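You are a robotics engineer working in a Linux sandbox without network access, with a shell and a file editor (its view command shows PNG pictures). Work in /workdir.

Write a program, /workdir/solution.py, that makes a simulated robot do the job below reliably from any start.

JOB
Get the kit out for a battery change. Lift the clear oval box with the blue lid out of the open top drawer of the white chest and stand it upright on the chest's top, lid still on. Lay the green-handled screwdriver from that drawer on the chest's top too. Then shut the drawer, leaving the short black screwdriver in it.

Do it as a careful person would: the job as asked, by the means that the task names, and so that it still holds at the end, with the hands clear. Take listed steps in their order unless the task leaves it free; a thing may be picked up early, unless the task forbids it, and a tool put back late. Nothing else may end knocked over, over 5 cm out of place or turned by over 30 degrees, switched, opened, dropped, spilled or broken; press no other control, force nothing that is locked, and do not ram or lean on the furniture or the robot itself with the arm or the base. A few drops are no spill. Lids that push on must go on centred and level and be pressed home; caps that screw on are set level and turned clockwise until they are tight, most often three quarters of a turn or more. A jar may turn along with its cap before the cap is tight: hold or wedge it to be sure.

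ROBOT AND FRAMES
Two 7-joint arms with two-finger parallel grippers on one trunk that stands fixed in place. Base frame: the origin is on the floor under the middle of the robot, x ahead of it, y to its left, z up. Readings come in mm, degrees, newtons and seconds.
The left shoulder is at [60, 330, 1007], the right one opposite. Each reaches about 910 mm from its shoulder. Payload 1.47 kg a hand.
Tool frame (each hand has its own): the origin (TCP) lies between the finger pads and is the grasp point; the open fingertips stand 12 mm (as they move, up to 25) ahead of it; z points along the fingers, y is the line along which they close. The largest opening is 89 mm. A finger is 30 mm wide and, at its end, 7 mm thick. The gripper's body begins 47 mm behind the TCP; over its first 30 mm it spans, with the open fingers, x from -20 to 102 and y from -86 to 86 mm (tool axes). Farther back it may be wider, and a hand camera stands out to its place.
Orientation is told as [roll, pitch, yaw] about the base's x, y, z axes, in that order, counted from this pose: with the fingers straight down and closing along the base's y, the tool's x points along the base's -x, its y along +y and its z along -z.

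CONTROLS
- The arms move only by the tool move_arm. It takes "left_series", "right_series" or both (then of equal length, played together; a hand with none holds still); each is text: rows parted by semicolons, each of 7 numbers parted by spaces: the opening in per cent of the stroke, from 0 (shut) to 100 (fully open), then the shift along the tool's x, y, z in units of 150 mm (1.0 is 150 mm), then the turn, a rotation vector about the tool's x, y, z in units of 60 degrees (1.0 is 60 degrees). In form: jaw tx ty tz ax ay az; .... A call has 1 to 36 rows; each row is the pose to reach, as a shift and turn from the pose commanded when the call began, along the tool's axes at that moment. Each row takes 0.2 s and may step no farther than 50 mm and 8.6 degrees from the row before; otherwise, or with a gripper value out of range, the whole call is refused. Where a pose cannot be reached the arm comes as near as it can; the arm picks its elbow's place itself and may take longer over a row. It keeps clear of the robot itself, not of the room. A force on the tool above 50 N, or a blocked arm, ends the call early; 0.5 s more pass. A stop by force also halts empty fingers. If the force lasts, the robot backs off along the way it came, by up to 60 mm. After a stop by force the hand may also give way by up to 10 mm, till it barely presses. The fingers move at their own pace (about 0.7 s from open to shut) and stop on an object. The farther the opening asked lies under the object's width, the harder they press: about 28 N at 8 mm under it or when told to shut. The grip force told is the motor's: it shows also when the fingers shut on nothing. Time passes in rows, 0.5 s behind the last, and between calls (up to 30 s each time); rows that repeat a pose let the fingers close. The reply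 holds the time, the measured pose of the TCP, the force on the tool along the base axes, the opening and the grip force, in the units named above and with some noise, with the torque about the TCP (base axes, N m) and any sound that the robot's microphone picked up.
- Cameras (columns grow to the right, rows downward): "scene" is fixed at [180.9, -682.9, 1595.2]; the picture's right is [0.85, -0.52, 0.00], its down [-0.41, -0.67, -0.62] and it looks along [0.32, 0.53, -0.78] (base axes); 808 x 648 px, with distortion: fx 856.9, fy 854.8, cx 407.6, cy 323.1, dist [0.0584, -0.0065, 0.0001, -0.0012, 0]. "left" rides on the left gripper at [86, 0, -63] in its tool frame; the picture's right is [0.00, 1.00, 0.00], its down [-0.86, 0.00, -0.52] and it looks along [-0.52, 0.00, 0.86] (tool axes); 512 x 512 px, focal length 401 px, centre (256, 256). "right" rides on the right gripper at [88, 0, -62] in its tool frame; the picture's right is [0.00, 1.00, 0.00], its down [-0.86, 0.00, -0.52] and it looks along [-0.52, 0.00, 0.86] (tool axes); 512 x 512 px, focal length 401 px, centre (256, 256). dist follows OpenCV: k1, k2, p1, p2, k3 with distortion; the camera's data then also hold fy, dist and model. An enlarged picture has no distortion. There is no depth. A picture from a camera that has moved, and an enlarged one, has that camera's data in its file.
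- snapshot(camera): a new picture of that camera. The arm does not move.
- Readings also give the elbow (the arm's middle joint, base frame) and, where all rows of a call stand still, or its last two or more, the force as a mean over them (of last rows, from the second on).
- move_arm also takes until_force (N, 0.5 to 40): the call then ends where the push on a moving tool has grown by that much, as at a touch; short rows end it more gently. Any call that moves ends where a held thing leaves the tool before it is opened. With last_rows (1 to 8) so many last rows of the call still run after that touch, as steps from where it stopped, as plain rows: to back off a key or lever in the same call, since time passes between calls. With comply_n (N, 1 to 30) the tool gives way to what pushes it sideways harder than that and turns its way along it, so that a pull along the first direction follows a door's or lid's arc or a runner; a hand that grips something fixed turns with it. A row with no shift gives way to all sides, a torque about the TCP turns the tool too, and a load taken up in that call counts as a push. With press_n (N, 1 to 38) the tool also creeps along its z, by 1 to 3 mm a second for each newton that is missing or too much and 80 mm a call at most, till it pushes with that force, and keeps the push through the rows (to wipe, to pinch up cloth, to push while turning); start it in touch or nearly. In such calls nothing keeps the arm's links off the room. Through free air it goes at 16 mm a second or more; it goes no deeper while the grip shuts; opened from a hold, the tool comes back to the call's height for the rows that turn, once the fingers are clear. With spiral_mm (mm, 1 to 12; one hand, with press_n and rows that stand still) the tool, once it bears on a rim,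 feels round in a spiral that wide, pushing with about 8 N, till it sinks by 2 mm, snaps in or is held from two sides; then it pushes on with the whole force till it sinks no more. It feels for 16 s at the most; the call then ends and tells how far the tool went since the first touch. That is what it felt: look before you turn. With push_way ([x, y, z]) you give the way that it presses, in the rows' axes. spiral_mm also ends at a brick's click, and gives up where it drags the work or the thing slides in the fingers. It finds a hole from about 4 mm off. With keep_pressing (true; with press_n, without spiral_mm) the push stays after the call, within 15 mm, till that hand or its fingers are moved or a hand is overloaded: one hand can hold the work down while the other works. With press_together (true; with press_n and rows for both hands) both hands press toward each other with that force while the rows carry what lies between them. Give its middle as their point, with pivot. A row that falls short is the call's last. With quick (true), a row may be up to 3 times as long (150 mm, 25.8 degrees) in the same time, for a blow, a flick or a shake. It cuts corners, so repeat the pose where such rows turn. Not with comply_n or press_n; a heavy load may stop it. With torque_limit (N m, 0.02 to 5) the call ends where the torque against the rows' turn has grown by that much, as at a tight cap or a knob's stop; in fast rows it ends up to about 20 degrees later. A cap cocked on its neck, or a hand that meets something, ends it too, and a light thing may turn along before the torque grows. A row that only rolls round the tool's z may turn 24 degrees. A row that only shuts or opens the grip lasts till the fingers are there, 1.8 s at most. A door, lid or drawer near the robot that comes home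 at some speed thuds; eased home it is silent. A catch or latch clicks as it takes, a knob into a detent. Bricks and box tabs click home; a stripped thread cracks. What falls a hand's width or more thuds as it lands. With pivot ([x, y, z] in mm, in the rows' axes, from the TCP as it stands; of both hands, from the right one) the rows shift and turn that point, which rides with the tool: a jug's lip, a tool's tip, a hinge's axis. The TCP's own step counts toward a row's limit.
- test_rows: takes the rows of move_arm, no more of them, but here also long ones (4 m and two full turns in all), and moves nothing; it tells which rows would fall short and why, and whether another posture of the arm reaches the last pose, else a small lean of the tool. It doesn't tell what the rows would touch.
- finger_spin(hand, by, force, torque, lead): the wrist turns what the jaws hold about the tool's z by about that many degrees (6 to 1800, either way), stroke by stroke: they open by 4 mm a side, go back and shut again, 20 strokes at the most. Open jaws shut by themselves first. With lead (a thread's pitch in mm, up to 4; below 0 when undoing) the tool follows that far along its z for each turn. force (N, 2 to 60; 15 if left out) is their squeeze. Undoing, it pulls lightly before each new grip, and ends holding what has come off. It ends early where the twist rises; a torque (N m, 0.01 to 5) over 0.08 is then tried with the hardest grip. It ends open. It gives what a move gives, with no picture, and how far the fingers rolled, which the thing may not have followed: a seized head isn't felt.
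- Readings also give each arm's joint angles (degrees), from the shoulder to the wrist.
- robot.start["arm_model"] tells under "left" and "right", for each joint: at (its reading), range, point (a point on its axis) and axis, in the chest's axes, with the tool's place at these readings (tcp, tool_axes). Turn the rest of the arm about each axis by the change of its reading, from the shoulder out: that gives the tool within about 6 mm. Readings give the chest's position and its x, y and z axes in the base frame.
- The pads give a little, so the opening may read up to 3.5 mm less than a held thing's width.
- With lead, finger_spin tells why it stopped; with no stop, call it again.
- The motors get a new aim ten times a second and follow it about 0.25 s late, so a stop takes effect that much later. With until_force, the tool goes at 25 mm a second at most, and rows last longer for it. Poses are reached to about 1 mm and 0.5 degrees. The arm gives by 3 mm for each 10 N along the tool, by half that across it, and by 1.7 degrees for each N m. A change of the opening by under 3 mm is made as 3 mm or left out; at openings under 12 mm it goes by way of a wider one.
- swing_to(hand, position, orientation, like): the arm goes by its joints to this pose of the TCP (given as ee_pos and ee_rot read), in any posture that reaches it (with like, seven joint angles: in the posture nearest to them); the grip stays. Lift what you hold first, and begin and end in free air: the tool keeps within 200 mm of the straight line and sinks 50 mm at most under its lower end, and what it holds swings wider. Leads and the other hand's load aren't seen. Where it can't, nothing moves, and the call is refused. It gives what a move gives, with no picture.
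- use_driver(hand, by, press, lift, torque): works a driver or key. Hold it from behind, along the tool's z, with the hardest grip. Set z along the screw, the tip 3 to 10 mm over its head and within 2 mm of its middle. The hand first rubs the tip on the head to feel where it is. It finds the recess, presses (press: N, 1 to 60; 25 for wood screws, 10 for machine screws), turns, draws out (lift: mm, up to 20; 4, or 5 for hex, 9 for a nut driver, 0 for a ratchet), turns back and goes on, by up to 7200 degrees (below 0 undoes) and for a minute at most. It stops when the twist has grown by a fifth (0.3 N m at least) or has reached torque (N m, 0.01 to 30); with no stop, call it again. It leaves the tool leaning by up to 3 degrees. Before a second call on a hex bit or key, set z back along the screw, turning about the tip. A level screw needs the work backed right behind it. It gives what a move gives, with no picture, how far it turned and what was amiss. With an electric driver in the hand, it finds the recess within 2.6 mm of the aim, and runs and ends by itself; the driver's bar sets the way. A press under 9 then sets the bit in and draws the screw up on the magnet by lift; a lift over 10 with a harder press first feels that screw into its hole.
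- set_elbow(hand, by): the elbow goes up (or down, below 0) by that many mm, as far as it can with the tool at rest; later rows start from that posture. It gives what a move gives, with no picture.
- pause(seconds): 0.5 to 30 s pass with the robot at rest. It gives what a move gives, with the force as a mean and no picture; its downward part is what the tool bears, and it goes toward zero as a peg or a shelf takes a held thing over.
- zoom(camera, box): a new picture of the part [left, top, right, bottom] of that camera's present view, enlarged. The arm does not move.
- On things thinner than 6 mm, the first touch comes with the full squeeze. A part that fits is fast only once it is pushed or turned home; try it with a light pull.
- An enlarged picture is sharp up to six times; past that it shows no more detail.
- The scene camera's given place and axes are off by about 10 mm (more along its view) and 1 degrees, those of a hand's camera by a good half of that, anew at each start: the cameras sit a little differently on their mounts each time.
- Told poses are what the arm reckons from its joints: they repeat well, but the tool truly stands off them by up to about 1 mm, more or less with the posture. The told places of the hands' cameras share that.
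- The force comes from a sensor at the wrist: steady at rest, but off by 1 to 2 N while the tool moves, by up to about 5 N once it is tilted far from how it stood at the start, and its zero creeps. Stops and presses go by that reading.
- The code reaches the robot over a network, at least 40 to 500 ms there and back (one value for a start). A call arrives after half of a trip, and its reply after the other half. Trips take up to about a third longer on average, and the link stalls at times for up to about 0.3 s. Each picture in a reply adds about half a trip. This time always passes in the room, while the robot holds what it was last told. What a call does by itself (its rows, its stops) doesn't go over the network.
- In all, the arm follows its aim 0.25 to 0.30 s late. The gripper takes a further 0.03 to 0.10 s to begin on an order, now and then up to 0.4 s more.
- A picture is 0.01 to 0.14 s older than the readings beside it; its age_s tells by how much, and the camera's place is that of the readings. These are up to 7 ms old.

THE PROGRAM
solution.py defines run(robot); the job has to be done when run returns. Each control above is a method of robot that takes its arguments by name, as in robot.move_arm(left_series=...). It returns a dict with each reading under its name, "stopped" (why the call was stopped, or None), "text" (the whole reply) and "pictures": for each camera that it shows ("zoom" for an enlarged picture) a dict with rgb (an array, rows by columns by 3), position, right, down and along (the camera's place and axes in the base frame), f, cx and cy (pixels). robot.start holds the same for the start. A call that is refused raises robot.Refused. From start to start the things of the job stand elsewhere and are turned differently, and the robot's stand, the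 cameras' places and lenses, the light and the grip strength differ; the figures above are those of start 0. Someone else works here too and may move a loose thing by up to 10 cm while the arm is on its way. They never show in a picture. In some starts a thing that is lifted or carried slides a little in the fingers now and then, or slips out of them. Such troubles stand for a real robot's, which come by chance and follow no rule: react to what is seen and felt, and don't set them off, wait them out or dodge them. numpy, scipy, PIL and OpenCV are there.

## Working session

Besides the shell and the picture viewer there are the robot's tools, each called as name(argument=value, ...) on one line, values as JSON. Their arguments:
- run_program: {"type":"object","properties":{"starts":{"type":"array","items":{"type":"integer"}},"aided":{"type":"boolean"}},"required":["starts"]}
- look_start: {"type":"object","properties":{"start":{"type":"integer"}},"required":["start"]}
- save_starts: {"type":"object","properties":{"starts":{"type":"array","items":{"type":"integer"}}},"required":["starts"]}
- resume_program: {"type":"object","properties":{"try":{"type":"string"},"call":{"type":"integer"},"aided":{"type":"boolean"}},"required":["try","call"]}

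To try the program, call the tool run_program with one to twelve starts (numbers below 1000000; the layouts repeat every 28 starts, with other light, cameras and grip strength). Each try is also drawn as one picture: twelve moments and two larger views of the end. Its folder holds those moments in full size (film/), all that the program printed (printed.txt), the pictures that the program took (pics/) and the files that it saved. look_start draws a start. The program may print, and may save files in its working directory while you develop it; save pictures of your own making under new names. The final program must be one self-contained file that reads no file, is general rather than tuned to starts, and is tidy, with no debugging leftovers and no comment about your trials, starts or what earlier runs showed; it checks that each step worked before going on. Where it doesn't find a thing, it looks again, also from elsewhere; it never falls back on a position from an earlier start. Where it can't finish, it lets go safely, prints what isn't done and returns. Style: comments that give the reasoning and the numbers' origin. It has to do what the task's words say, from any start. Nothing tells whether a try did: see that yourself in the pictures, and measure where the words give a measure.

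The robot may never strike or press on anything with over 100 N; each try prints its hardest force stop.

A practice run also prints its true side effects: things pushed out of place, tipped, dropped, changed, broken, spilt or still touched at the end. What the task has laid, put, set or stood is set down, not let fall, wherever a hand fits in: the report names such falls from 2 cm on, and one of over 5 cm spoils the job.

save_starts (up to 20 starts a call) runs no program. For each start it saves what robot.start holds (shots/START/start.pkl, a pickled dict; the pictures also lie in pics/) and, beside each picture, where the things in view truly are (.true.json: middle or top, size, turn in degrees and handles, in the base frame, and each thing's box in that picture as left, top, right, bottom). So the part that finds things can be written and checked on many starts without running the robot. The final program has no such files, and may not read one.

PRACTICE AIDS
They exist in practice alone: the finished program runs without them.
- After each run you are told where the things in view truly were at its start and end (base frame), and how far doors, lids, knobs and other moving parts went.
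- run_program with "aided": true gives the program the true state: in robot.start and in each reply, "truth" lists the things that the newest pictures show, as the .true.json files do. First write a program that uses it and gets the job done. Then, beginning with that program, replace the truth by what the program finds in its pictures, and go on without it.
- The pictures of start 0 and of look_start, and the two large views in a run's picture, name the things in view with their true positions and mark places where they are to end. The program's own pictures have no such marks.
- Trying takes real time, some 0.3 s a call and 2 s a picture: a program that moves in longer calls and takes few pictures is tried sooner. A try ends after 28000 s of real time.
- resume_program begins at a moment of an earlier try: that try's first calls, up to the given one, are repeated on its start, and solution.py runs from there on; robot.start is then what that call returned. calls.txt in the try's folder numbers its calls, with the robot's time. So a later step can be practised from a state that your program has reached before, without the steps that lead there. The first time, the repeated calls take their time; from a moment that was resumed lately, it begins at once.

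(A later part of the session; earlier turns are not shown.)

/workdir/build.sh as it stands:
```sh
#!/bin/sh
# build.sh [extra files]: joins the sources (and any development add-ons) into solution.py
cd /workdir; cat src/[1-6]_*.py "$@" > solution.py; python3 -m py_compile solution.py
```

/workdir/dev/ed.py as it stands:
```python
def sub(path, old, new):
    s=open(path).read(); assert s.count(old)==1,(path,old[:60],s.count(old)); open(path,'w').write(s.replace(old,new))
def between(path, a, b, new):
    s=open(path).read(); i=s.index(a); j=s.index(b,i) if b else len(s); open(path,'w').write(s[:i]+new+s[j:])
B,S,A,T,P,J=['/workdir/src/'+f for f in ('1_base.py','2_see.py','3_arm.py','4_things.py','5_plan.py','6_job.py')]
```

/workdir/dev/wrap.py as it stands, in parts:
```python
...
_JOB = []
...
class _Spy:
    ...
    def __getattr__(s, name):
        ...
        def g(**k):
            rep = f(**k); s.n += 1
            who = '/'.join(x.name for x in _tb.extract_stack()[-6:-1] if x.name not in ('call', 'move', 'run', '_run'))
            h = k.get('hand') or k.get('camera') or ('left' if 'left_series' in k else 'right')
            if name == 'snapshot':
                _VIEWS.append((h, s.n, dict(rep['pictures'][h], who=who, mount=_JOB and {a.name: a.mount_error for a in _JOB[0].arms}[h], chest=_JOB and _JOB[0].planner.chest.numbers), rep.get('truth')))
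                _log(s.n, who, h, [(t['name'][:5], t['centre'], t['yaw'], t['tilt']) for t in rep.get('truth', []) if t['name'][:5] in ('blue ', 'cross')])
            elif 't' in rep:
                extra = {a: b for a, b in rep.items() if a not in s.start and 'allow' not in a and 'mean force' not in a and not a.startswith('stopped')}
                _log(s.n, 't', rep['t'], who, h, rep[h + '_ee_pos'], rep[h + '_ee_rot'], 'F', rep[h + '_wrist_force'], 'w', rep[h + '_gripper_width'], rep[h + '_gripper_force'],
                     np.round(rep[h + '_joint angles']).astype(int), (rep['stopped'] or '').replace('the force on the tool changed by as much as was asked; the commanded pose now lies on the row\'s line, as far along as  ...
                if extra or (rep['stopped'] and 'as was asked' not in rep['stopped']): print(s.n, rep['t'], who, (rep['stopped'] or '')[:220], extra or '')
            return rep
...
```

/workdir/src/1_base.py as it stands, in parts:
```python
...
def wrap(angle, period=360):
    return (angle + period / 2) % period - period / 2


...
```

```bash
cd /workdir && python3 - <<'E'
import sys; sys.path.insert(0,'/workdir/dev')
from ed import *
W='/workdir/dev/wrap.py'
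sub(W,"mount=_JOB and {a.name: a.mount_error for a in _JOB[0].arms}[h], chest=_JOB and _JOB[0].planner.chest.numbers)","mount={a.name: a.mount_error for a in _JOB[0].arms}[h] if _JOB else None, chest=_JOB[0].planner.chest.numbers if _JOB else None)")
E
sed -n '16,$p' runs/008_start5/log.txt | cut -c1-250
```

```text
  >> survey (array([ 728.9, -104.9,  135. ,  298.6]), [array([ 3. ,  2.5,  2.1,  0.2, -0.5, -0.7]), array([-0.7,  4.8,  4.6,  0. ,  0.3, -0.3])]) (34.4s)
16 bring_out/g/locate/look left [('cross', [527.0, 89.0, 434.0], 148.0, 0), ('blue ', [577.0, 198.0, 521.0], -36.0, 0)]
  >> locate ('the oval box', '[577.9 195.5 424.5] -35.6') (1.3s)
  >> plan_transfer ('left', 16, 0, array([  0. , -47.8, 120.6]), array([ 0.,  0., -1.]), '[ 53. -60. 618.] 105.0') (0.1s)
17 t 45.8 bring_out/take/swing/swing left [518.2, 120.5, 800.1] [0.1, 0.1, 144.2] F [-0.1, 0.0, -0.2] w 88.8 0.0 [ 25  20   0 120   0  39 -11]  
18 t 48.7 bring_out/take/go left [518.5, 120.7, 648.1] [0.1, -0.1, 144.7] F [0.1, -0.1, 0.0] w 32.0 0.1 [ 24  42   0 117   0  21 -11]  
19 t 54.3 take/creep/go left [549.9, 156.9, 572.9] [-0.3, -0.2, 144.2] F [-0.1, 0.3, -0.2] w 32.0 0.1 [ 19  56   0 107  -2  16 -15]  
20 bring_out/take/g/confirm/look left [('cross', [527.0, 89.0, 434.0], 148.0, 0), ('blue ', [577.0, 198.0, 521.0], -36.0, 0)]
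  >> confirm [578.5 197.2 424.5] -36.0 (0.8s)
21 t 56.0 take/creep/go left [550.4, 158.5, 565.0] [0.1, 0.3, 144.2] F [0.2, 0.2, -0.1] w 32.0 0.1 [ 18  58   1 107  -1  15 -16]  
22 t 61.4 bring_out/take/touch left [551.2, 159.1, 546.4] [0.1, 0.3, 144.2] F [0.1, 0.1, 0.6] w 32.0 0.1 [ 18  61   1 105  -2  14 -16] stopped in row 23 (left hand): TOUCH 
23 t 63.1 bring_out/take/set_jaws left [551.7, 158.8, 547.9] [0.1, 0.4, 144.2] F [0.4, 0.2, 2.7] w 7.6 27.5 [ 18  60   1 105  -2  14 -16]  
24 t 65.4 bring_out/carry/go left [532.5, 138.6, 571.5] [-0.2, -0.3, 144.2] F [0.1, 0.5, -0.1] w 0.0 23.0 [ 22  56   0 109  -1  15 -13] stopped in row 8 (left hand): the held thing left the tool; the commanded pose is now the measured one 
25 t 67.2 bring_out/let_go/set_jaws left [532.3, 138.9, 571.4] [-0.1, -0.3, 144.2] F [-0.1, 0.1, -0.1] w 32.0 0.0 [ 22  56   0 109  -1  15 -13]  
26 t 69.0 let_go/withdraw/go left [532.3, 139.0, 598.8] [-0.1, -0.3, 144.2] F [0.0, 0.3, -0.3] w 32.0 0.0 [ 22  51   0 112  -1  17 -13]  
27 t 73.3 let_go/withdraw/go left [532.0, 138.0, 800.3] [-0.2, -0.3, 144.2] F [0.1, 0.3, -0.2] w 32.0 0.0 [ 21  21   1 119  -1  40 -13]  
28 bring_out/g/locate/look left [('cross', [527.0, 89.0, 434.0], 148.0, 0), ('blue ', [554.0, 167.0, 521.0], -30.0, 0)]
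  >> locate ('the oval box', '[554.5 166.4 422.5] -29.9') (0.8s)
  >> plan_transfer ('right', 6, 0, array([  0. , -47.8, 120.6]), array([ 0.,  0., -1.]), '[ 23. -60. 618.] -165.0') (0.2s)
29 t 77.9 take/swing/park/swing left [319.5, 269.9, 899.8] [0.1, 0.3, -55.0] F [0.3, 0.0, 0.0] w 32.0 0.1 [ 12 -38   1 161   0  57 138]  
30 t 83.6 bring_out/take/swing/swing right [519.2, 114.5, 800.0] [-0.1, 0.0, -29.7] F [-0.1, -0.2, 0.4] w 88.8 0.0 [  42   44    2   82   -2   54 -105]  
31 t 86.5 bring_out/take/go right [519.1, 116.0, 647.8] [0.1, -0.1, -29.8] F [-0.2, -0.1, 0.1] w 31.5 0.1 [  42   61    3   78   -4   41 -104]  
32 t 90.9 take/creep/go right [530.5, 124.4, 570.8] [0.0, 0.0, -29.8] F [0.1, 0.2, 0.0] w 31.5 0.1 [  43   76    2   64   -3   40 -105]  
33 bring_out/take/g/confirm/look right [('cross', [527.0, 89.0, 434.0], 148.0, 0), ('blue ', [554.0, 167.0, 521.0], -30.0, 0)]
  >> confirm [552.3 167.3 422.5] -29.9 (0.7s)
34 t 92.8 take/creep/go right [528.4, 126.4, 563.6] [0.0, -0.1, -30.3] F [-0.3, 0.0, 0.2] w 31.5 0.1 [  43   77    2   63   -3   40 -104]  
35 t 98.2 bring_out/take/touch right [529.2, 126.3, 545.6] [0.1, -0.1, -30.3] F [0.0, -0.1, 0.9] w 31.5 0.0 [  43   80    2   59   -3   40 -104] stopped in row 23 (right hand): TOUCH 
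36 t 99.9 bring_out/take/set_jaws right [529.5, 127.0, 547.4] [0.2, -0.1, -30.2] F [-0.2, 0.5, 2.9] w 7.6 27.8 [  43   80    2   59   -3   40 -104]  
37 t 102.1 bring_out/carry/go right [518.6, 113.8, 570.0] [-0.2, -0.1, -29.7] F [0.0, -0.1, -1.4] w 7.6 27.6 [  42   73    2   70   -4   37 -104]  
38 t 109.5 bring_out/carry/go right [730.1, -88.5, 753.5] [4.1, 0.2, -30.0] F [-0.1, 0.3, -1.0] w 7.6 27.6 [  16   64    5   55   -2   58 -131]  
39 t 111.0 bring_out/set_down/touch right [730.4, -90.3, 737.5] [4.1, 0.1, -30.0] F [0.3, 0.0, -0.8] w 7.6 27.6 [  16   65    5   55   -2   57 -131]  
40 t 114.1 bring_out/set_down/touch right [731.3, -89.9, 725.8] [4.1, 0.0, -30.0] F [0.2, -0.1, 0.6] w 7.6 27.5 [  16   66    5   54   -2   56 -131] stopped in row 12 (right hand): TOUCH 
41 t 115.7 bring_out/set_down/set_jaws right [731.2, -89.8, 725.6] [4.1, 0.5, -30.0] F [-0.1, -0.2, 0.1] w 32.4 0.0 [  16   67    5   53   -2   57 -131]  
42 t 117.5 let_go/withdraw/go right [729.4, -91.8, 753.7] [4.1, 0.5, -30.0] F [0.2, -0.2, -0.3] w 32.4 0.1 [  16   63    5   56   -2   58 -131]  
43 t 119.2 let_go/withdraw/go right [730.7, -92.1, 799.8] [4.1, 0.4, -30.0] F [0.2, -0.2, 0.0] w 32.4 0.2 [  16   60    6   55   -2   63 -131]  
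44 bring_out/g/locate/look right [('cross', [527.0, 89.0, 434.0], 148.0, 0), ('blue ', [756.0, -49.0, 699.0], -30.0, 0)]
  >> locate ('the oval box', '[757.2 -49.9 600.7] 150.2') (0.6s)
45 bring_out/g/locate/look right [('cross', [527.0, 89.0, 434.0], 148.0, 0), ('blue ', [756.0, -49.0, 699.0], -30.0, 0)]
46 t 125.6 locate/views/swing/swing right [533.5, 89.3, 810.7] [0.0, 17.2, 135.3] F [0.2, 0.4, 0.0] w 32.4 0.0 [ 52  42  -6  84 -16  55 101]  
47 t 127.4 locate/views/set_jaws right [532.9, 89.5, 810.3] [0.0, 17.2, 135.4] F [0.1, 0.3, 0.0] w 88.3 0.1 [ 52  42  -6  84 -16  55 101]  
48 bring_out/g/locate/views/look right [('cross', [527.0, 89.0, 434.0], 148.0, 0), ('blue ', [756.0, -49.0, 699.0], -30.0, 0)]
  >> locate ('the green screwdriver', '[565.6  63.3 434. ] 147.4') (6.8s)
  >> plan_transfer ('right', 27, 12.0, array([11.2,  0. , 18.5]), array([-0.2,  0. , -1. ]), '[-37. 140. 627.] -0.0') (0.3s)
49 t 132.8 bring_out/take/swing/swing right [524.8, 98.7, 800.4] [0.0, -12.2, -32.5] F [0.3, -0.1, 0.2] w 88.3 0.1 [ 48  41  -2  88 -14  50 -92]  
50 t 135.9 bring_out/take/go right [525.1, 99.0, 647.5] [0.0, -11.6, -32.6] F [0.1, 0.1, -0.1] w 29.9 0.0 [ 47  59  -2  84 -16  36 -88]  
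51 t 143.9 take/creep/go right [538.5, 85.6, 485.4] [-0.1, -12.1, -32.7] F [-0.1, 0.1, 0.0] w 29.9 0.1 [ 46  87  -4  60 -16  32 -88]  
52 t 145.4 take/creep/go right [551.4, 71.8, 479.2] [-0.1, -12.1, -32.7] F [-0.1, 0.3, -0.2] w 29.9 0.0 [ 44  88  -4  58 -16  32 -90]  
53 bring_out/take/g/confirm/look right [('cross', [527.0, 89.0, 434.0], 148.0, 0), ('blue ', [756.0, -49.0, 699.0], -30.0, 0)]
  >> confirm [568.7  60.3 434. ] 147.0 (0.5s)
54 t 147.2 take/creep/go right [556.1, 69.0, 472.2] [-0.1, -12.1, -32.7] F [0.1, 0.1, 0.0] w 29.9 0.0 [ 43  90  -3  56 -16  32 -91]  
55 t 152.6 bring_out/take/touch right [559.6, 66.8, 452.5] [0.2, -12.1, -32.8] F [0.1, 0.2, 0.7] w 29.9 0.1 [ 43  95  -3  49 -16  33 -91] stopped in row 23 (right hand): TOUCH 
56 t 154.3 bring_out/take/set_jaws right [559.7, 66.9, 452.9] [0.3, -12.1, -32.8] F [0.1, -0.2, 1.0] w 17.9 28.0 [ 43  95  -3  49 -16  33 -91]  
57 t 157.1 bring_out/carry/go right [529.7, 95.6, 480.2] [-0.1, -11.6, -32.6] F [0.1, 0.2, -0.3] w 17.9 28.2 [ 46  88  -3  58 -16  33 -87]  
58 t 165.2 bring_out/carry/go right [646.1, -222.9, 663.9] [0.0, -12.2, -45.1] F [-0.1, -0.3, -0.5] w 17.9 28.1 [  17   49   -5  101  -16   24 -107]  
59 t 167.0 bring_out/set_down/touch right [648.6, -221.5, 644.9] [0.0, -12.2, -45.1] F [0.0, -0.1, -0.1] w 17.9 28.2 [  17   52   -5   99  -16   23 -106]  
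60 t 170.4 bring_out/set_down/touch right [649.6, -221.1, 631.1] [0.0, -12.1, -45.1] F [-0.3, 0.1, 0.2] w 17.9 28.0 [  17   55   -5   97  -17   23 -106] stopped in row 13 (right hand): TOUCH 
61 t 172.0 bring_out/set_down/set_jaws right [648.2, -221.4, 631.2] [0.0, -12.2, -45.1] F [-0.2, 0.1, 0.1] w 29.9 0.1 [  17   55   -5   98  -17   22 -106]  
62 t 173.7 let_go/withdraw/go right [643.9, -216.8, 658.3] [0.0, -12.1, -45.0] F [-0.2, -0.1, 0.1] w 29.9 0.0 [  17   50   -5  100  -17   24 -106]  
63 t 177.1 let_go/withdraw/go right [643.5, -217.4, 800.1] [0.1, -12.2, -45.5] F [-0.1, -0.1, 0.1] w 29.9 0.1 [  15   32   -2  104  -16   38 -109]  
64 bring_out/g/locate/look right [('cross', [622.0, -194.0, 612.0], 135.0, 0), ('blue ', [756.0, -49.0, 699.0], -30.0, 0)]
  >> locate ('the green screwdriver', '[ 655.2 -228.9  612. ] 135.0') (0.8s)
65 t 183.3 shut_drawer/swing/park/swing right [320.2, -270.3, 900.0] [0.0, 0.1, 55.0] F [0.1, -0.3, 0.1] w 29.9 0.1 [ 12 -38   0 161   0  57 138]  
66 t 185.2 shut_drawer/swing/swing left [360.0, 264.5, 800.1] [-0.3, -20.1, -44.9] F [0.3, 0.3, -0.2] w 32.0 0.1 [ 17 -17  -2 171  50  12 102]  
67 t 188.4 shut_drawer/go left [360.4, 265.4, 632.6] [0.2, -20.0, -45.1] F [0.4, 0.3, -0.2] w 0.0 23.1 [ 33  33 -17 148 136  25  19]  
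68 t 192.1 shut_drawer/creep/go left [359.7, 264.1, 560.4] [0.2, -20.0, -45.0] F [0.4, 0.2, -0.5] w 0.0 22.8 [ 34  50 -17 140 143  34  15]  
69 t 200.1 shut_drawer/go left [485.3, 139.1, 559.7] [0.2, -19.8, -45.1] F [-2.6, 2.7, 1.9] w 0.0 22.5 [ 32  56  -3 111 129  10  37]  
70 t 204.9 shut_drawer/go left [556.9, 66.9, 560.1] [-0.1, -19.9, -44.8] F [-1.1, 3.6, -1.5] w 0.0 22.0 [25 64 10 98 77 -4 85]  
71 t 212.9 shut_drawer/touch left [578.0, 45.2, 561.4] [-0.2, -20.2, -44.9] F [0.4, 0.2, -0.4] w 0.0 22.7 [33 65  2 94 71  3 98]  {'heard': 'thud'}
72 t 217.1 shut_drawer/touch left [582.5, 41.9, 560.4] [-0.4, -19.3, -44.9] F [-0.3, 1.0, 0.0] w 0.0 22.6 [ 36  66  -2  93  68   6 103] stopped in row 17 (left hand): TOUCH 
73 t 219.2 shut_drawer/go left [539.7, 84.3, 560.1] [0.5, -20.3, -45.1] F [0.2, 0.3, -0.2] w 0.0 22.5 [  5  69  33 102  74 -21  72]  
74 t 221.0 shut_drawer/withdraw/go left [532.2, 91.5, 586.1] [0.5, -20.2, -45.2] F [0.6, 0.2, -0.2] w 0.0 22.8 [  3  64  35 107  74 -22  72]  
75 t 225.6 shut_drawer/withdraw/go left [533.0, 92.4, 800.3] [0.6, -20.7, -45.2] F [0.4, 0.5, -0.4] w 0.0 23.0 [-16  49  61 103 119 -41  27]  
76 t 229.0 park/swing left [320.3, 270.1, 900.4] [0.0, 0.0, -55.2] F [0.4, -0.1, -0.2] w 0.0 23.3 [ 13 -38   0 161   0  57 138]  
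```

```bash
cd /workdir && for s in 0 2 3 4 5 6 7 8; do echo == $s; grep -E "survey \(|shut_drawer/(touch|go)|take/touch|take/set_jaws|set_down/touch" runs/008_start$s/log.txt | cut -c1-200; done
```

```text
== 0
  >> survey (array([ 693.4, -139.1,  135. ,  298.5]), [array([-1.9,  3.6,  6. , -0.1, -0. ,  0.4]), array([-4.9,  7.6,  1.3, -0.4, -0.3,  0.3])]) (31.1s)
22 t 56.2 bring_out/take/touch left [589.6, 139.6, 546.0] [-0.4, 0.1, 160.2] F [-0.3, 0.2, 0.6] w 32.3 0.0 [20 65  0 93  0 22  1] stopped in row 23 (left hand): TOUCH 
23 t 57.6 bring_out/take/set_jaws left [590.2, 139.3, 547.7] [-0.3, 0.2, 160.2] F [-0.1, -0.2, 3.1] w 7.7 27.8 [20 65  0 93  0 22  1]  
26 t 69.4 bring_out/set_down/touch left [673.4, -16.4, 738.7] [4.0, -0.2, -150.3] F [-0.7, 0.0, -1.2] w 7.7 28.0 [32 62 -6 60  9 55 54]  
27 t 72.4 bring_out/set_down/touch left [674.4, -16.8, 726.3] [4.1, 0.0, -150.3] F [0.1, 0.0, 0.3] w 7.7 27.9 [32 64 -6 60  9 54 54] stopped in row 12 (left hand): TOUCH 
40 t 107.0 bring_out/take/touch right [397.1, -1.3, 451.4] [5.0, -0.6, -79.3] F [-0.5, 0.0, 0.4] w 29.9 0.1 [ 48  75  -4 104  -9  -3 -45] stopped in row 22 (right hand): TOUCH 
41 t 108.6 bring_out/take/set_jaws right [397.1, -1.3, 451.4] [5.0, -0.6, -79.3] F [-0.5, -0.2, 0.2] w 18.5 27.3 [ 48  75  -4 104  -9  -3 -45]  
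44 t 121.3 bring_out/set_down/touch right [630.1, -270.7, 642.8] [0.3, 0.1, -60.3] F [-0.2, 0.0, -0.5] w 18.0 27.9 [  -4   52   10   99  -16   30 -104]  
45 t 124.3 bring_out/set_down/touch right [630.1, -270.1, 629.6] [0.3, 0.1, -60.3] F [-0.1, 0.2, -0.1] w 18.0 28.4 [  -4   54   10   98  -16   29 -103] stopped in row 12 (right hand): TOUCH 
52 t 142.2 shut_drawer/go left [322.9, 231.3, 632.9] [0.0, -30.1, -45.0] F [-0.6, 0.7, -0.6] w 0.0 20.3 [ 35  32 -16 157 150  41   7]  
54 t 153.9 shut_drawer/go left [447.5, 107.7, 555.9] [0.0, -29.4, -45.0] F [-2.8, 2.9, -0.6] w 0.0 22.1 [ 37  54  -6 119 155  24  15]  
55 t 158.6 shut_drawer/go left [519.6, 35.4, 557.0] [0.3, -30.0, -45.1] F [-2.6, 2.9, -1.1] w 0.0 21.6 [ 35  62  -1  97 148  10  23]  
56 t 166.5 shut_drawer/touch left [542.3, 12.9, 557.6] [0.3, -30.4, -45.1] F [-0.2, 0.5, -0.4] w 0.0 20.8 [ 34  66   2  89 144   5  26]  {'heard': 'thud'}
57 t 171.1 shut_drawer/touch left [544.7, 8.9, 556.3] [0.3, -29.9, -45.1] F [-1.0, 1.3, -0.1] w 0.0 21.8 [ 34  67   3  87 143   4  27] stopped in row 20 (left hand): TOUCH 
58 t 173.1 shut_drawer/go left [501.9, 52.0, 555.8] [-0.2, -30.1, -44.9] F [-0.1, 1.0, -0.5] w 0.0 20.8 [ 36  60  -3 103 150  14  22]  
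== 2
  >> survey (array([ 762.6, -138.7,  135. ,  298.6]), [array([-1.3,  0.6,  3.7,  0. , -0. , -0.2]), array([ 1. , -3.3, -8.4, -0.3, -0. ,  0.1])]) (34.2s)
22 t 59.0 bring_out/take/touch left [603.8, 107.4, 545.8] [-0.1, 0.0, 113.0] F [0.5, -0.3, 1.2] w 31.9 0.3 [ 21  68   1  86  -3  26 -43] stopped in row 21 (left hand): TOUCH 
23 t 60.5 bring_out/take/set_jaws left [604.1, 107.5, 548.0] [-0.2, 0.1, 113.0] F [0.5, 0.2, 4.1] w 7.6 25.8 [ 21  68   1  86  -3  26 -43]  
26 t 72.0 bring_out/set_down/touch left [648.8, -80.6, 738.7] [-4.1, 0.1, 45.1] F [0.0, 0.0, -1.1] w 7.6 26.2 [ 26  67  16  53 -17  58 -94]  
27 t 75.0 bring_out/set_down/touch left [648.6, -80.4, 725.7] [-4.2, 0.1, 45.1] F [0.2, -0.4, -0.1] w 7.6 25.6 [ 27  68  16  53 -17  56 -94] stopped in row 13 (left hand): TOUCH 
43 t 115.8 bring_out/take/touch right [466.2, -12.8, 449.5] [0.1, 0.0, -142.2] F [0.7, -0.4, 1.0] w 30.0 0.6 [37 78  0 91 -3 11  2] stopped in row 24 (right hand): TOUCH 
44 t 117.3 bring_out/take/set_jaws right [466.1, -12.8, 449.8] [0.0, 0.0, -142.2] F [-0.4, -0.1, 1.5] w 18.1 26.2 [37 78  0 91 -3 11  2]  
48 t 137.2 bring_out/set_down/touch right [744.4, -275.8, 642.5] [0.4, -0.2, -119.9] F [0.2, -0.6, 0.3] w 18.1 25.7 [  2  72   4  57  -5  51 -53]  
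49 t 140.4 bring_out/set_down/touch right [745.6, -276.0, 629.4] [0.4, -0.3, -119.9] F [-0.3, -0.7, 1.2] w 18.1 25.9 [  3  75   4  54  -5  51 -53] stopped in row 13 (right hand): TOUCH 
56 t 155.9 shut_drawer/go left [393.7, 231.1, 633.4] [0.0, -20.0, -44.7] F [-0.6, -0.2, 0.2] w 0.0 21.2 [ 34  34 -13 141 134  20  27]  
58 t 167.5 shut_drawer/go left [517.8, 104.9, 559.8] [0.0, -19.6, -45.0] F [-3.4, 2.3, 0.0] w 0.0 19.9 [ 28  60   4 102 116   2  49]  
59 t 172.1 shut_drawer/go left [591.0, 32.2, 560.6] [0.0, -20.2, -45.0] F [-3.3, 2.0, -0.2] w 0.0 20.0 [ 38  67  -4  90  70   7 103]  
60 t 179.9 shut_drawer/touch left [612.0, 11.9, 561.4] [0.1, -20.4, -45.1] F [-0.7, 0.0, -0.2] w 0.0 21.7 [ 41  70  -9  84  65  11 112]  {'heard': 'thud'}
61 t 184.0 shut_drawer/touch left [617.9, 7.0, 560.4] [0.0, -19.9, -45.0] F [-1.0, 0.1, -0.3] w 0.0 21.3 [ 42  72 -11  82  63  14 115] stopped in row 18 (left hand): TOUCH 
62 t 186.0 shut_drawer/go left [572.2, 50.8, 560.6] [0.1, -20.1, -45.0] F [-1.0, 0.0, -0.3] w 0.0 21.3 [32 65  2 95 74  2 94]  
== 3
  >> survey (array([ 798.7, -171.7,  135.1,  298.6]), [array([ 0.6,  3.9,  0.7,  0.1, -0.1,  0.1]), array([ 1.3, -1.9, -1.7, -0.5,  0.4, -0.3])]) (37.5s)
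22 t 67.7 bring_out/take/touch left [622.0, 91.9, 545.6] [-0.1, 0.0, 144.4] F [-0.3, 0.2, 0.7] w 32.3 0.1 [ 22  72   1  78  -2  30 -12] stopped in row 26 (left hand): TOUCH 
23 t 69.6 bring_out/take/set_jaws left [622.3, 92.2, 547.3] [-0.1, 0.2, 143.9] F [0.2, 0.1, 2.6] w 7.6 28.0 [ 22  71   1  78  -2  30 -12]  
26 t 82.2 bring_out/set_down/touch left [648.5, -106.4, 739.1] [-4.2, -0.1, 45.5] F [-0.2, 0.0, -1.4] w 7.6 27.6 [ 29  73  19  42 -20  63 -92]  
27 t 85.7 bring_out/set_down/touch left [648.8, -106.9, 725.8] [-4.2, 0.0, 45.5] F [0.1, 0.1, 0.0] w 7.6 28.2 [ 29  75  19  41 -20  62 -92] stopped in row 13 (left hand): TOUCH 
40 t 129.2 bring_out/take/touch right [554.6, 27.8, 452.9] [0.0, 11.9, -68.8] F [0.6, 0.3, 0.0] w 30.0 0.1 [ 28  90   7  62  10  27 -92] stopped in row 24 (right hand): TOUCH 
41 t 130.9 bring_out/take/set_jaws right [554.5, 27.8, 453.2] [-0.1, 12.0, -68.8] F [0.2, 0.2, 0.8] w 18.1 28.0 [ 28  89   7  62  10  27 -92]  
45 t 150.6 bring_out/set_down/touch right [765.0, -267.2, 645.5] [0.3, 12.3, -119.9] F [0.8, 0.0, -0.7] w 18.1 28.0 [  4  72  -2  59  18  43 -69]  
46 t 154.1 bring_out/set_down/touch right [765.2, -267.6, 631.3] [0.3, 12.2, -119.9] F [0.6, 0.1, 0.2] w 18.1 27.9 [  4  74  -2  57  18  43 -69] stopped in row 13 (right hand): TOUCH 
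53 t 172.8 shut_drawer/go left [359.1, 126.6, 633.8] [-0.1, -20.1, -44.8] F [-0.3, 0.2, 0.2] w 0.0 20.4 [ 70  39 -26 140 140  21  48]  
55 t 185.0 shut_drawer/go left [483.5, 2.0, 559.0] [0.3, -19.5, -45.2] F [-2.6, 3.3, 0.2] w 0.0 21.8 [ 54  63  -9 100 108   6  79]  
56 t 190.1 shut_drawer/go left [556.3, -71.1, 559.3] [-0.1, -19.7, -44.9] F [-1.9, 3.5, 0.0] w 0.0 22.0 [ 58  73 -19  83  72  15 122]  
57 t 198.3 shut_drawer/touch left [577.5, -93.6, 562.8] [-0.1, -20.2, -44.9] F [-0.5, 0.3, 0.0] w 0.0 20.2 [ 59  77 -22  76  68  19 129]  {'heard': 'thud'}
58 t 202.8 shut_drawer/touch left [582.9, -98.2, 559.6] [-0.2, -19.7, -44.9] F [-1.0, 1.0, 0.4] w 0.0 20.3 [ 59  79 -23  73  66  20 132] stopped in row 18 (left hand): TOUCH 
59 t 205.2 shut_drawer/go left [537.9, -53.3, 560.4] [-0.2, -20.0, -44.9] F [-0.4, 0.3, 0.2] w 0.0 20.5 [ 56  69 -13  89  77  10 113]  
== 4
  >> survey (array([ 726.7, -173.3,  134.9,  298.8]), [array([ 2.3,  0.7,  1.6,  0.2, -0.5,  0.2]), array([-2.2, -2.8, -4.5, -0.1,  0.3,  0.3])]) (36.9s)
23 t 70.1 bring_out/take/touch right [549.4, 62.6, 545.2] [0.1, -0.1, -35.8] F [-0.1, -1.1, 1.1] w 32.0 0.1 [  38   75    1   72   -2   34 -104] stopped in row 27 (right hand): TOUCH 
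24 t 71.7 bring_out/take/set_jaws right [549.6, 63.5, 547.4] [0.2, -0.1, -35.7] F [-0.1, -0.1, 3.4] w 7.5 27.9 [  38   74    1   72   -2   34 -104]  
27 t 82.9 bring_out/set_down/touch right [742.4, -143.0, 738.7] [3.7, 0.0, -30.3] F [-0.7, 0.0, -1.6] w 7.5 28.2 [  13   64    3   57    0   57 -135]  
28 t 85.9 bring_out/set_down/touch right [743.6, -142.9, 724.8] [3.8, -0.1, -30.3] F [-0.6, -0.2, 0.0] w 7.5 28.4 [  13   66    3   56    0   56 -135] stopped in row 12 (right hand): TOUCH 
43 t 123.3 bring_out/take/touch right [434.8, -55.4, 454.0] [-14.9, -0.2, -46.0] F [-0.2, -0.6, 1.7] w 29.5 0.1 [ 36  76   0  90  -5  29 -93] stopped in row 25 (right hand): TOUCH 
44 t 124.7 bring_out/take/set_jaws right [434.9, -55.3, 454.0] [-14.9, -0.2, -46.0] F [0.3, 0.2, 0.2] w 19.2 27.5 [ 36  76   0  90  -5  29 -93]  
47 t 136.7 bring_out/set_down/touch right [660.5, -277.2, 642.3] [0.0, -0.1, -45.3] F [-0.2, -0.2, -0.5] w 19.2 28.2 [   3   56    2   91   -4   34 -127]  
48 t 139.2 bring_out/set_down/touch right [661.2, -277.5, 632.7] [0.0, -0.1, -45.3] F [0.0, 0.1, 0.2] w 19.2 27.5 [   3   57    2   90   -4   33 -127] stopped in row 10 (right hand): TOUCH 
55 t 156.3 shut_drawer/go left [358.2, 196.3, 633.6] [-0.1, -19.9, -44.9] F [0.3, -0.4, 0.0] w 0.0 22.9 [ 59  36 -26 146 138  26  37]  
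57 t 167.7 shut_drawer/go left [483.4, 72.1, 559.8] [0.1, -19.6, -45.0] F [-2.0, 2.3, 0.1] w 0.0 21.6 [ 50  59 -12 108 120  12  62]  
58 t 172.4 shut_drawer/go left [554.9, -0.7, 560.3] [-0.1, -20.1, -44.8] F [-1.9, 3.6, -0.6] w 0.0 22.6 [ 49  67 -11  92  84  10 100]  
59 t 180.2 shut_drawer/touch left [575.7, -24.7, 562.1] [-0.2, -20.5, -45.0] F [-0.4, -0.6, -0.4] w 0.0 22.1 [ 51  70 -15  86  77  13 110]  {'heard': 'thud'}
60 t 185.1 shut_drawer/touch left [582.3, -28.4, 559.9] [-0.1, -19.5, -45.0] F [-1.0, 0.3, 0.5] w 0.0 22.7 [ 52  72 -17  84  73  15 115] stopped in row 21 (left hand): TOUCH 
61 t 187.1 shut_drawer/go left [536.7, 16.4, 560.5] [0.2, -20.4, -45.1] F [-0.4, -0.9, 0.2] w 0.0 23.2 [45 64 -6 96 92  5 87]  
== 5
  >> survey (array([ 728.9, -104.9,  135. ,  298.6]), [array([ 3. ,  2.5,  2.1,  0.2, -0.5, -0.7]), array([-0.7,  4.8,  4.6,  0. ,  0.3, -0.3])]) (34.4s)
22 t 61.4 bring_out/take/touch left [551.2, 159.1, 546.4] [0.1, 0.3, 144.2] F [0.1, 0.1, 0.6] w 32.0 0.1 [ 18  61   1 105  -2  14 -16] stopped in row 23 (left hand): TOUCH 
23 t 63.1 bring_out/take/set_jaws left [551.7, 158.8, 547.9] [0.1, 0.4, 144.2] F [0.4, 0.2, 2.7] w 7.6 27.5 [ 18  60   1 105  -2  14 -16]  
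35 t 98.2 bring_out/take/touch right [529.2, 126.3, 545.6] [0.1, -0.1, -30.3] F [0.0, -0.1, 0.9] w 31.5 0.0 [  43   80    2   59   -3   40 -104] stopped in row 23 (right hand): TOUCH 
36 t 99.9 bring_out/take/set_jaws right [529.5, 127.0, 547.4] [0.2, -0.1, -30.2] F [-0.2, 0.5, 2.9] w 7.6 27.8 [  43   80    2   59   -3   40 -104]  
39 t 111.0 bring_out/set_down/touch right [730.4, -90.3, 737.5] [4.1, 0.1, -30.0] F [0.3, 0.0, -0.8] w 7.6 27.6 [  16   65    5   55   -2   57 -131]  
40 t 114.1 bring_out/set_down/touch right [731.3, -89.9, 725.8] [4.1, 0.0, -30.0] F [0.2, -0.1, 0.6] w 7.6 27.5 [  16   66    5   54   -2   56 -131] stopped in row 12 (right hand): TOUCH 
55 t 152.6 bring_out/take/touch right [559.6, 66.8, 452.5] [0.2, -12.1, -32.8] F [0.1, 0.2, 0.7] w 29.9 0.1 [ 43  95  -3  49 -16  33 -91] stopped in row 23 (right hand): TOUCH 
56 t 154.3 bring_out/take/set_jaws right [559.7, 66.9, 452.9] [0.3, -12.1, -32.8] F [0.1, -0.2, 1.0] w 17.9 28.0 [ 43  95  -3  49 -16  33 -91]  
59 t 167.0 bring_out/set_down/touch right [648.6, -221.5, 644.9] [0.0, -12.2, -45.1] F [0.0, -0.1, -0.1] w 17.9 28.2 [  17   52   -5   99  -16   23 -106]  
60 t 170.4 bring_out/set_down/touch right [649.6, -221.1, 631.1] [0.0, -12.1, -45.1] F [-0.3, 0.1, 0.2] w 17.9 28.0 [  17   55   -5   97  -17   23 -106] stopped in row 13 (right hand): TOUCH 
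67 t 188.4 shut_drawer/go left [360.4, 265.4, 632.6] [0.2, -20.0, -45.1] F [0.4, 0.3, -0.2] w 0.0 23.1 [ 33  33 -17 148 136  25  19]  
69 t 200.1 shut_drawer/go left [485.3, 139.1, 559.7] [0.2, -19.8, -45.1] F [-2.6, 2.7, 1.9] w 0.0 22.5 [ 32  56  -3 111 129  10  37]  
70 t 204.9 shut_drawer/go left [556.9, 66.9, 560.1] [-0.1, -19.9, -44.8] F [-1.1, 3.6, -1.5] w 0.0 22.0 [25 64 10 98 77 -4 85]  
71 t 212.9 shut_drawer/touch left [578.0, 45.2, 561.4] [-0.2, -20.2, -44.9] F [0.4, 0.2, -0.4] w 0.0 22.7 [33 65  2 94 71  3 98]  {'heard': 'thud'}
72 t 217.1 shut_drawer/touch left [582.5, 41.9, 560.4] [-0.4, -19.3, -44.9] F [-0.3, 1.0, 0.0] w 0.0 22.6 [ 36  66  -2  93  68   6 103] stopped in row 17 (left hand): TOUCH 
73 t 219.2 shut_drawer/go left [539.7, 84.3, 560.1] [0.5, -20.3, -45.1] F [0.2, 0.3, -0.2] w 0.0 22.5 [  5  69  33 102  74 -21  72]  
== 6
  >> survey (array([ 800. , -175.5,  134.9,  298.6]), [array([-1.2, -0.2, -2.1,  0. ,  0.9,  0.2]), array([-1.7,  2. ,  1.5, -0.1,  0. ,  0.1])]) (35.7s)
22 t 62.0 bring_out/take/touch left [597.5, 100.8, 545.8] [0.0, 0.0, 129.3] F [-0.3, -0.1, 0.8] w 31.9 0.2 [ 22  68   1  87  -2  26 -26] stopped in row 23 (left hand): TOUCH 
23 t 63.7 bring_out/take/set_jaws left [597.6, 100.6, 546.6] [0.0, 0.1, 129.3] F [0.8, -1.0, 2.5] w 8.1 27.9 [ 22  68   1  87  -2  25 -26]  
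26 t 74.9 bring_out/set_down/touch left [636.1, -123.7, 737.9] [-3.9, -0.1, 45.3] F [0.1, 0.0, -1.2] w 7.8 27.6 [ 32  74  18  40 -18  64 -91]  
27 t 78.0 bring_out/set_down/touch left [636.1, -124.3, 726.0] [-4.0, 0.0, 45.3] F [0.2, -0.1, 0.1] w 7.8 27.8 [ 32  76  18  39 -18  63 -91] stopped in row 12 (left hand): TOUCH 
40 t 121.7 bring_out/take/touch right [515.5, 45.2, 453.8] [0.3, 23.7, -168.5] F [1.0, 1.1, 1.6] w 30.1 0.1 [ 57  87 -18  85  -8  -8  56] stopped in row 23 (right hand): TOUCH 
41 t 123.2 bring_out/take/set_jaws right [515.5, 45.3, 454.1] [0.2, 23.7, -168.5] F [0.5, 1.3, 2.2] w 18.0 28.1 [ 57  87 -18  85  -8  -8  56]  
45 t 143.5 bring_out/set_down/touch right [815.6, -236.0, 647.2] [-0.1, 23.9, -150.3] F [0.2, 0.6, 1.3] w 18.0 27.3 [ -5  78  18  56 -11  26 -25]  
46 t 146.7 bring_out/set_down/touch right [816.2, -236.2, 634.8] [-0.1, 23.9, -150.3] F [0.7, 0.8, 1.7] w 18.0 27.6 [ -5  80  18  54 -11  26 -25] stopped in row 12 (right hand): TOUCH 
53 t 163.1 shut_drawer/go left [360.2, 122.9, 632.7] [0.0, -20.1, -45.2] F [-0.4, -0.1, -0.1] w 0.0 20.0 [ 73  40 -28 140 139  22  50]  
55 t 174.8 shut_drawer/go left [485.5, -1.5, 559.9] [0.0, -19.8, -45.1] F [-3.4, 1.7, -0.3] w 0.0 20.1 [ 57  63 -13 100 108   9  82]  
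56 t 179.6 shut_drawer/go left [558.0, -73.7, 560.4] [-0.1, -20.0, -45.0] F [-3.0, 2.5, -0.4] w 0.0 22.4 [ 60  74 -21  82  75  16 121]  
57 t 187.5 shut_drawer/touch left [579.6, -95.4, 561.8] [0.0, -20.3, -45.1] F [-0.3, 0.1, -0.2] w 0.0 19.7 [ 60  78 -24  74  70  20 129]  {'heard': 'thud'}
58 t 191.2 shut_drawer/touch left [581.8, -99.2, 560.1] [-0.1, -20.0, -44.6] F [-1.1, 0.5, 0.2] w 0.0 19.8 [ 60  80 -25  73  69  21 132] stopped in row 15 (left hand): TOUCH 
59 t 193.3 shut_drawer/go left [539.7, -56.0, 559.9] [-0.1, -20.0, -45.1] F [-0.3, -0.2, -0.3] w 0.0 20.3 [ 58  70 -16  88  79  12 113]  
== 7
  >> survey (array([ 691.3, -138.8,  135. ,  298.3]), [array([ 4.9,  4. , -2. ,  0.1,  0.3,  0.1]), array([ 4.3,  0.2, 15.8, -0.2,  0.2, -1.1])]) (34.5s)
22 t 59.3 bring_out/take/touch left [459.6, 180.6, 545.6] [0.0, 0.0, 42.0] F [-0.3, 0.2, 0.6] w 31.6 0.1 [  20   55    0  125   -2    1 -116] stopped in row 26 (left hand): TOUCH 
23 t 61.0 bring_out/take/set_jaws left [460.4, 180.0, 547.2] [-0.1, 0.0, 42.0] F [-0.2, -0.4, 3.7] w 7.5 27.6 [  20   54    0  125   -2    1 -116]  
26 t 72.9 bring_out/set_down/touch left [661.5, -24.4, 738.9] [-4.1, 0.0, 45.0] F [-0.1, -0.2, -1.1] w 7.5 28.2 [  30   60    1   65    0   51 -105]  
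27 t 76.2 bring_out/set_down/touch left [662.6, -24.4, 724.7] [-4.2, 0.0, 45.0] F [0.1, -0.3, 0.4] w 7.5 28.3 [  29   61    1   64    0   50 -105] stopped in row 13 (left hand): TOUCH 
43 t 122.2 bring_out/take/touch right [357.3, 10.3, 455.0] [-5.1, 24.0, -8.5] F [0.1, -0.8, 1.6] w 29.6 0.1 [  37   78    7   88   12   36 -144] stopped in row 27 (right hand): TOUCH 
44 t 123.7 bring_out/take/set_jaws right [357.3, 10.3, 455.0] [-5.2, 24.0, -8.5] F [0.7, -0.3, 0.1] w 18.5 27.8 [  37   78    7   88   12   36 -144]  
48 t 138.6 bring_out/set_down/touch right [575.7, -249.6, 647.7] [0.5, 24.2, -45.2] F [0.0, 0.1, -0.4] w 17.9 27.4 [   4   52   -1   94   24   52 -150]  
49 t 141.7 bring_out/set_down/touch right [575.1, -249.5, 633.5] [0.4, 24.2, -45.2] F [0.2, 0.0, -0.2] w 17.9 27.7 [   3   54   -1   94   24   51 -151] stopped in row 12 (right hand): TOUCH 
56 t 161.0 shut_drawer/go left [321.0, 230.8, 633.2] [0.0, -30.1, -44.9] F [-0.1, -0.6, 0.1] w 0.0 22.8 [ 33  31 -14 158 151  40   5]  
58 t 172.8 shut_drawer/go left [444.5, 106.7, 555.6] [0.0, -29.7, -44.8] F [-1.9, 2.4, -1.0] w 0.0 22.4 [ 36  54  -6 120 156  25  14]  
59 t 177.6 shut_drawer/go left [517.0, 34.6, 555.5] [0.2, -30.0, -45.3] F [-2.1, 2.5, -1.1] w 0.0 22.6 [ 35  62   0  97 149  10  21]  
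60 t 185.5 shut_drawer/touch left [539.4, 12.0, 557.1] [0.1, -30.4, -45.4] F [-0.3, -0.1, 0.1] w 0.0 22.5 [ 33  65   3  89 145   5  24]  {'heard': 'thud'}
61 t 190.5 shut_drawer/touch left [543.7, 7.9, 556.0] [0.0, -29.2, -45.1] F [-0.8, 0.4, 0.2] w 0.0 22.6 [ 32  67   5  86 142   2  26] stopped in row 22 (left hand): TOUCH 
62 t 192.6 shut_drawer/go left [500.8, 53.2, 555.7] [-0.1, -30.6, -45.0] F [-0.2, -0.4, -0.3] w 0.0 23.1 [ 36  60  -3 104 151  15  20]  
== 8
  >> survey (array([ 763.1, -138.4,  135. ,  298.5]), [array([-0.2,  2.9, -0.6,  0. ,  0.1,  0.6]), array([  2.2,  -3.3, -11.8,  -0.1,   0.5,   0.2])]) (37.6s)
22 t 67.4 bring_out/take/touch left [597.7, 134.4, 545.5] [0.1, 0.3, 143.7] F [-0.5, 0.0, 1.2] w 31.8 0.2 [ 19  66   1  91  -2  23 -15] stopped in row 25 (left hand): TOUCH 
23 t 69.3 bring_out/take/set_jaws left [598.0, 133.9, 547.2] [0.1, 0.4, 143.7] F [0.0, 0.2, 3.3] w 7.7 27.6 [ 19  66   1  91  -2  23 -15]  
26 t 82.7 bring_out/set_down/touch left [648.2, -79.6, 738.1] [-4.1, 0.0, 45.0] F [0.2, 0.1, -1.2] w 7.7 27.9 [ 25  67  20  54 -21  58 -92]  
27 t 86.0 bring_out/set_down/touch left [648.9, -79.9, 725.2] [-4.2, 0.1, 45.0] F [0.3, -0.3, 0.5] w 7.7 27.9 [ 25  69  20  53 -21  57 -92] stopped in row 12 (left hand): TOUCH 
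40 t 133.1 bring_out/take/touch right [485.4, 32.6, 452.7] [-0.1, 12.1, -94.1] F [-0.3, -0.5, 0.7] w 30.1 0.1 [ 33  81   8  86  16   6 -68] stopped in row 23 (right hand): TOUCH 
41 t 134.9 bring_out/take/set_jaws right [485.6, 32.5, 453.1] [-0.1, 12.1, -94.1] F [0.3, -0.3, 0.7] w 17.8 28.1 [ 33  81   8  86  16   6 -68]  
45 t 155.1 bring_out/set_down/touch right [766.4, -241.3, 645.9] [-0.1, 12.0, -119.8] F [0.0, 0.0, -0.4] w 17.8 27.9 [  6  73  -2  57  17  44 -66]  
46 t 158.8 bring_out/set_down/touch right [766.6, -241.3, 631.1] [-0.1, 12.0, -119.8] F [-0.3, -0.5, 0.2] w 17.8 28.3 [  6  76  -2  55  17  44 -66] stopped in row 14 (right hand): TOUCH 
53 t 177.2 shut_drawer/go left [394.0, 231.8, 633.3] [0.0, -19.8, -44.8] F [0.3, -0.1, 0.2] w 0.0 21.0 [ 34  34 -14 141 133  20  27]  
55 t 189.3 shut_drawer/go left [519.1, 105.5, 560.0] [0.1, -19.8, -45.1] F [-1.9, 2.6, -0.1] w 0.0 22.6 [ 28  60   4 102 116   2  49]  
56 t 194.3 shut_drawer/go left [590.9, 32.2, 560.8] [0.1, -19.8, -45.2] F [-1.3, 3.3, -0.8] w 0.0 20.0 [ 38  67  -5  90  69   8 104]  
57 t 202.5 shut_drawer/touch left [613.2, 11.7, 561.9] [0.1, -20.1, -45.2] F [0.0, 0.0, 0.1] w 0.0 20.7 [ 42  71 -10  84  65  12 112]  {'heard': 'thud'}
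58 t 207.2 shut_drawer/touch left [617.2, 6.8, 560.4] [0.0, -19.6, -45.2] F [-0.3, 0.5, 0.1] w 0.0 20.7 [ 43  72 -12  82  63  14 116] stopped in row 18 (left hand): TOUCH 
59 t 209.5 shut_drawer/go left [573.2, 51.4, 560.5] [0.0, -20.4, -45.1] F [0.1, 0.0, -0.2] w 0.0 20.6 [32 65  3 95 75  2 93]  
```

```bash
cd /workdir && python3 - <<'E'
import sys; sys.path.insert(0,'/workdir/dev')
from ed import *
W='/workdir/dev/wrap.py'
sub(W,"if extra or (rep","if (extra and 'shut_drawer' not in who) or (rep")
E
./build.sh dev/wrap.py
```

```text
(no output)
```

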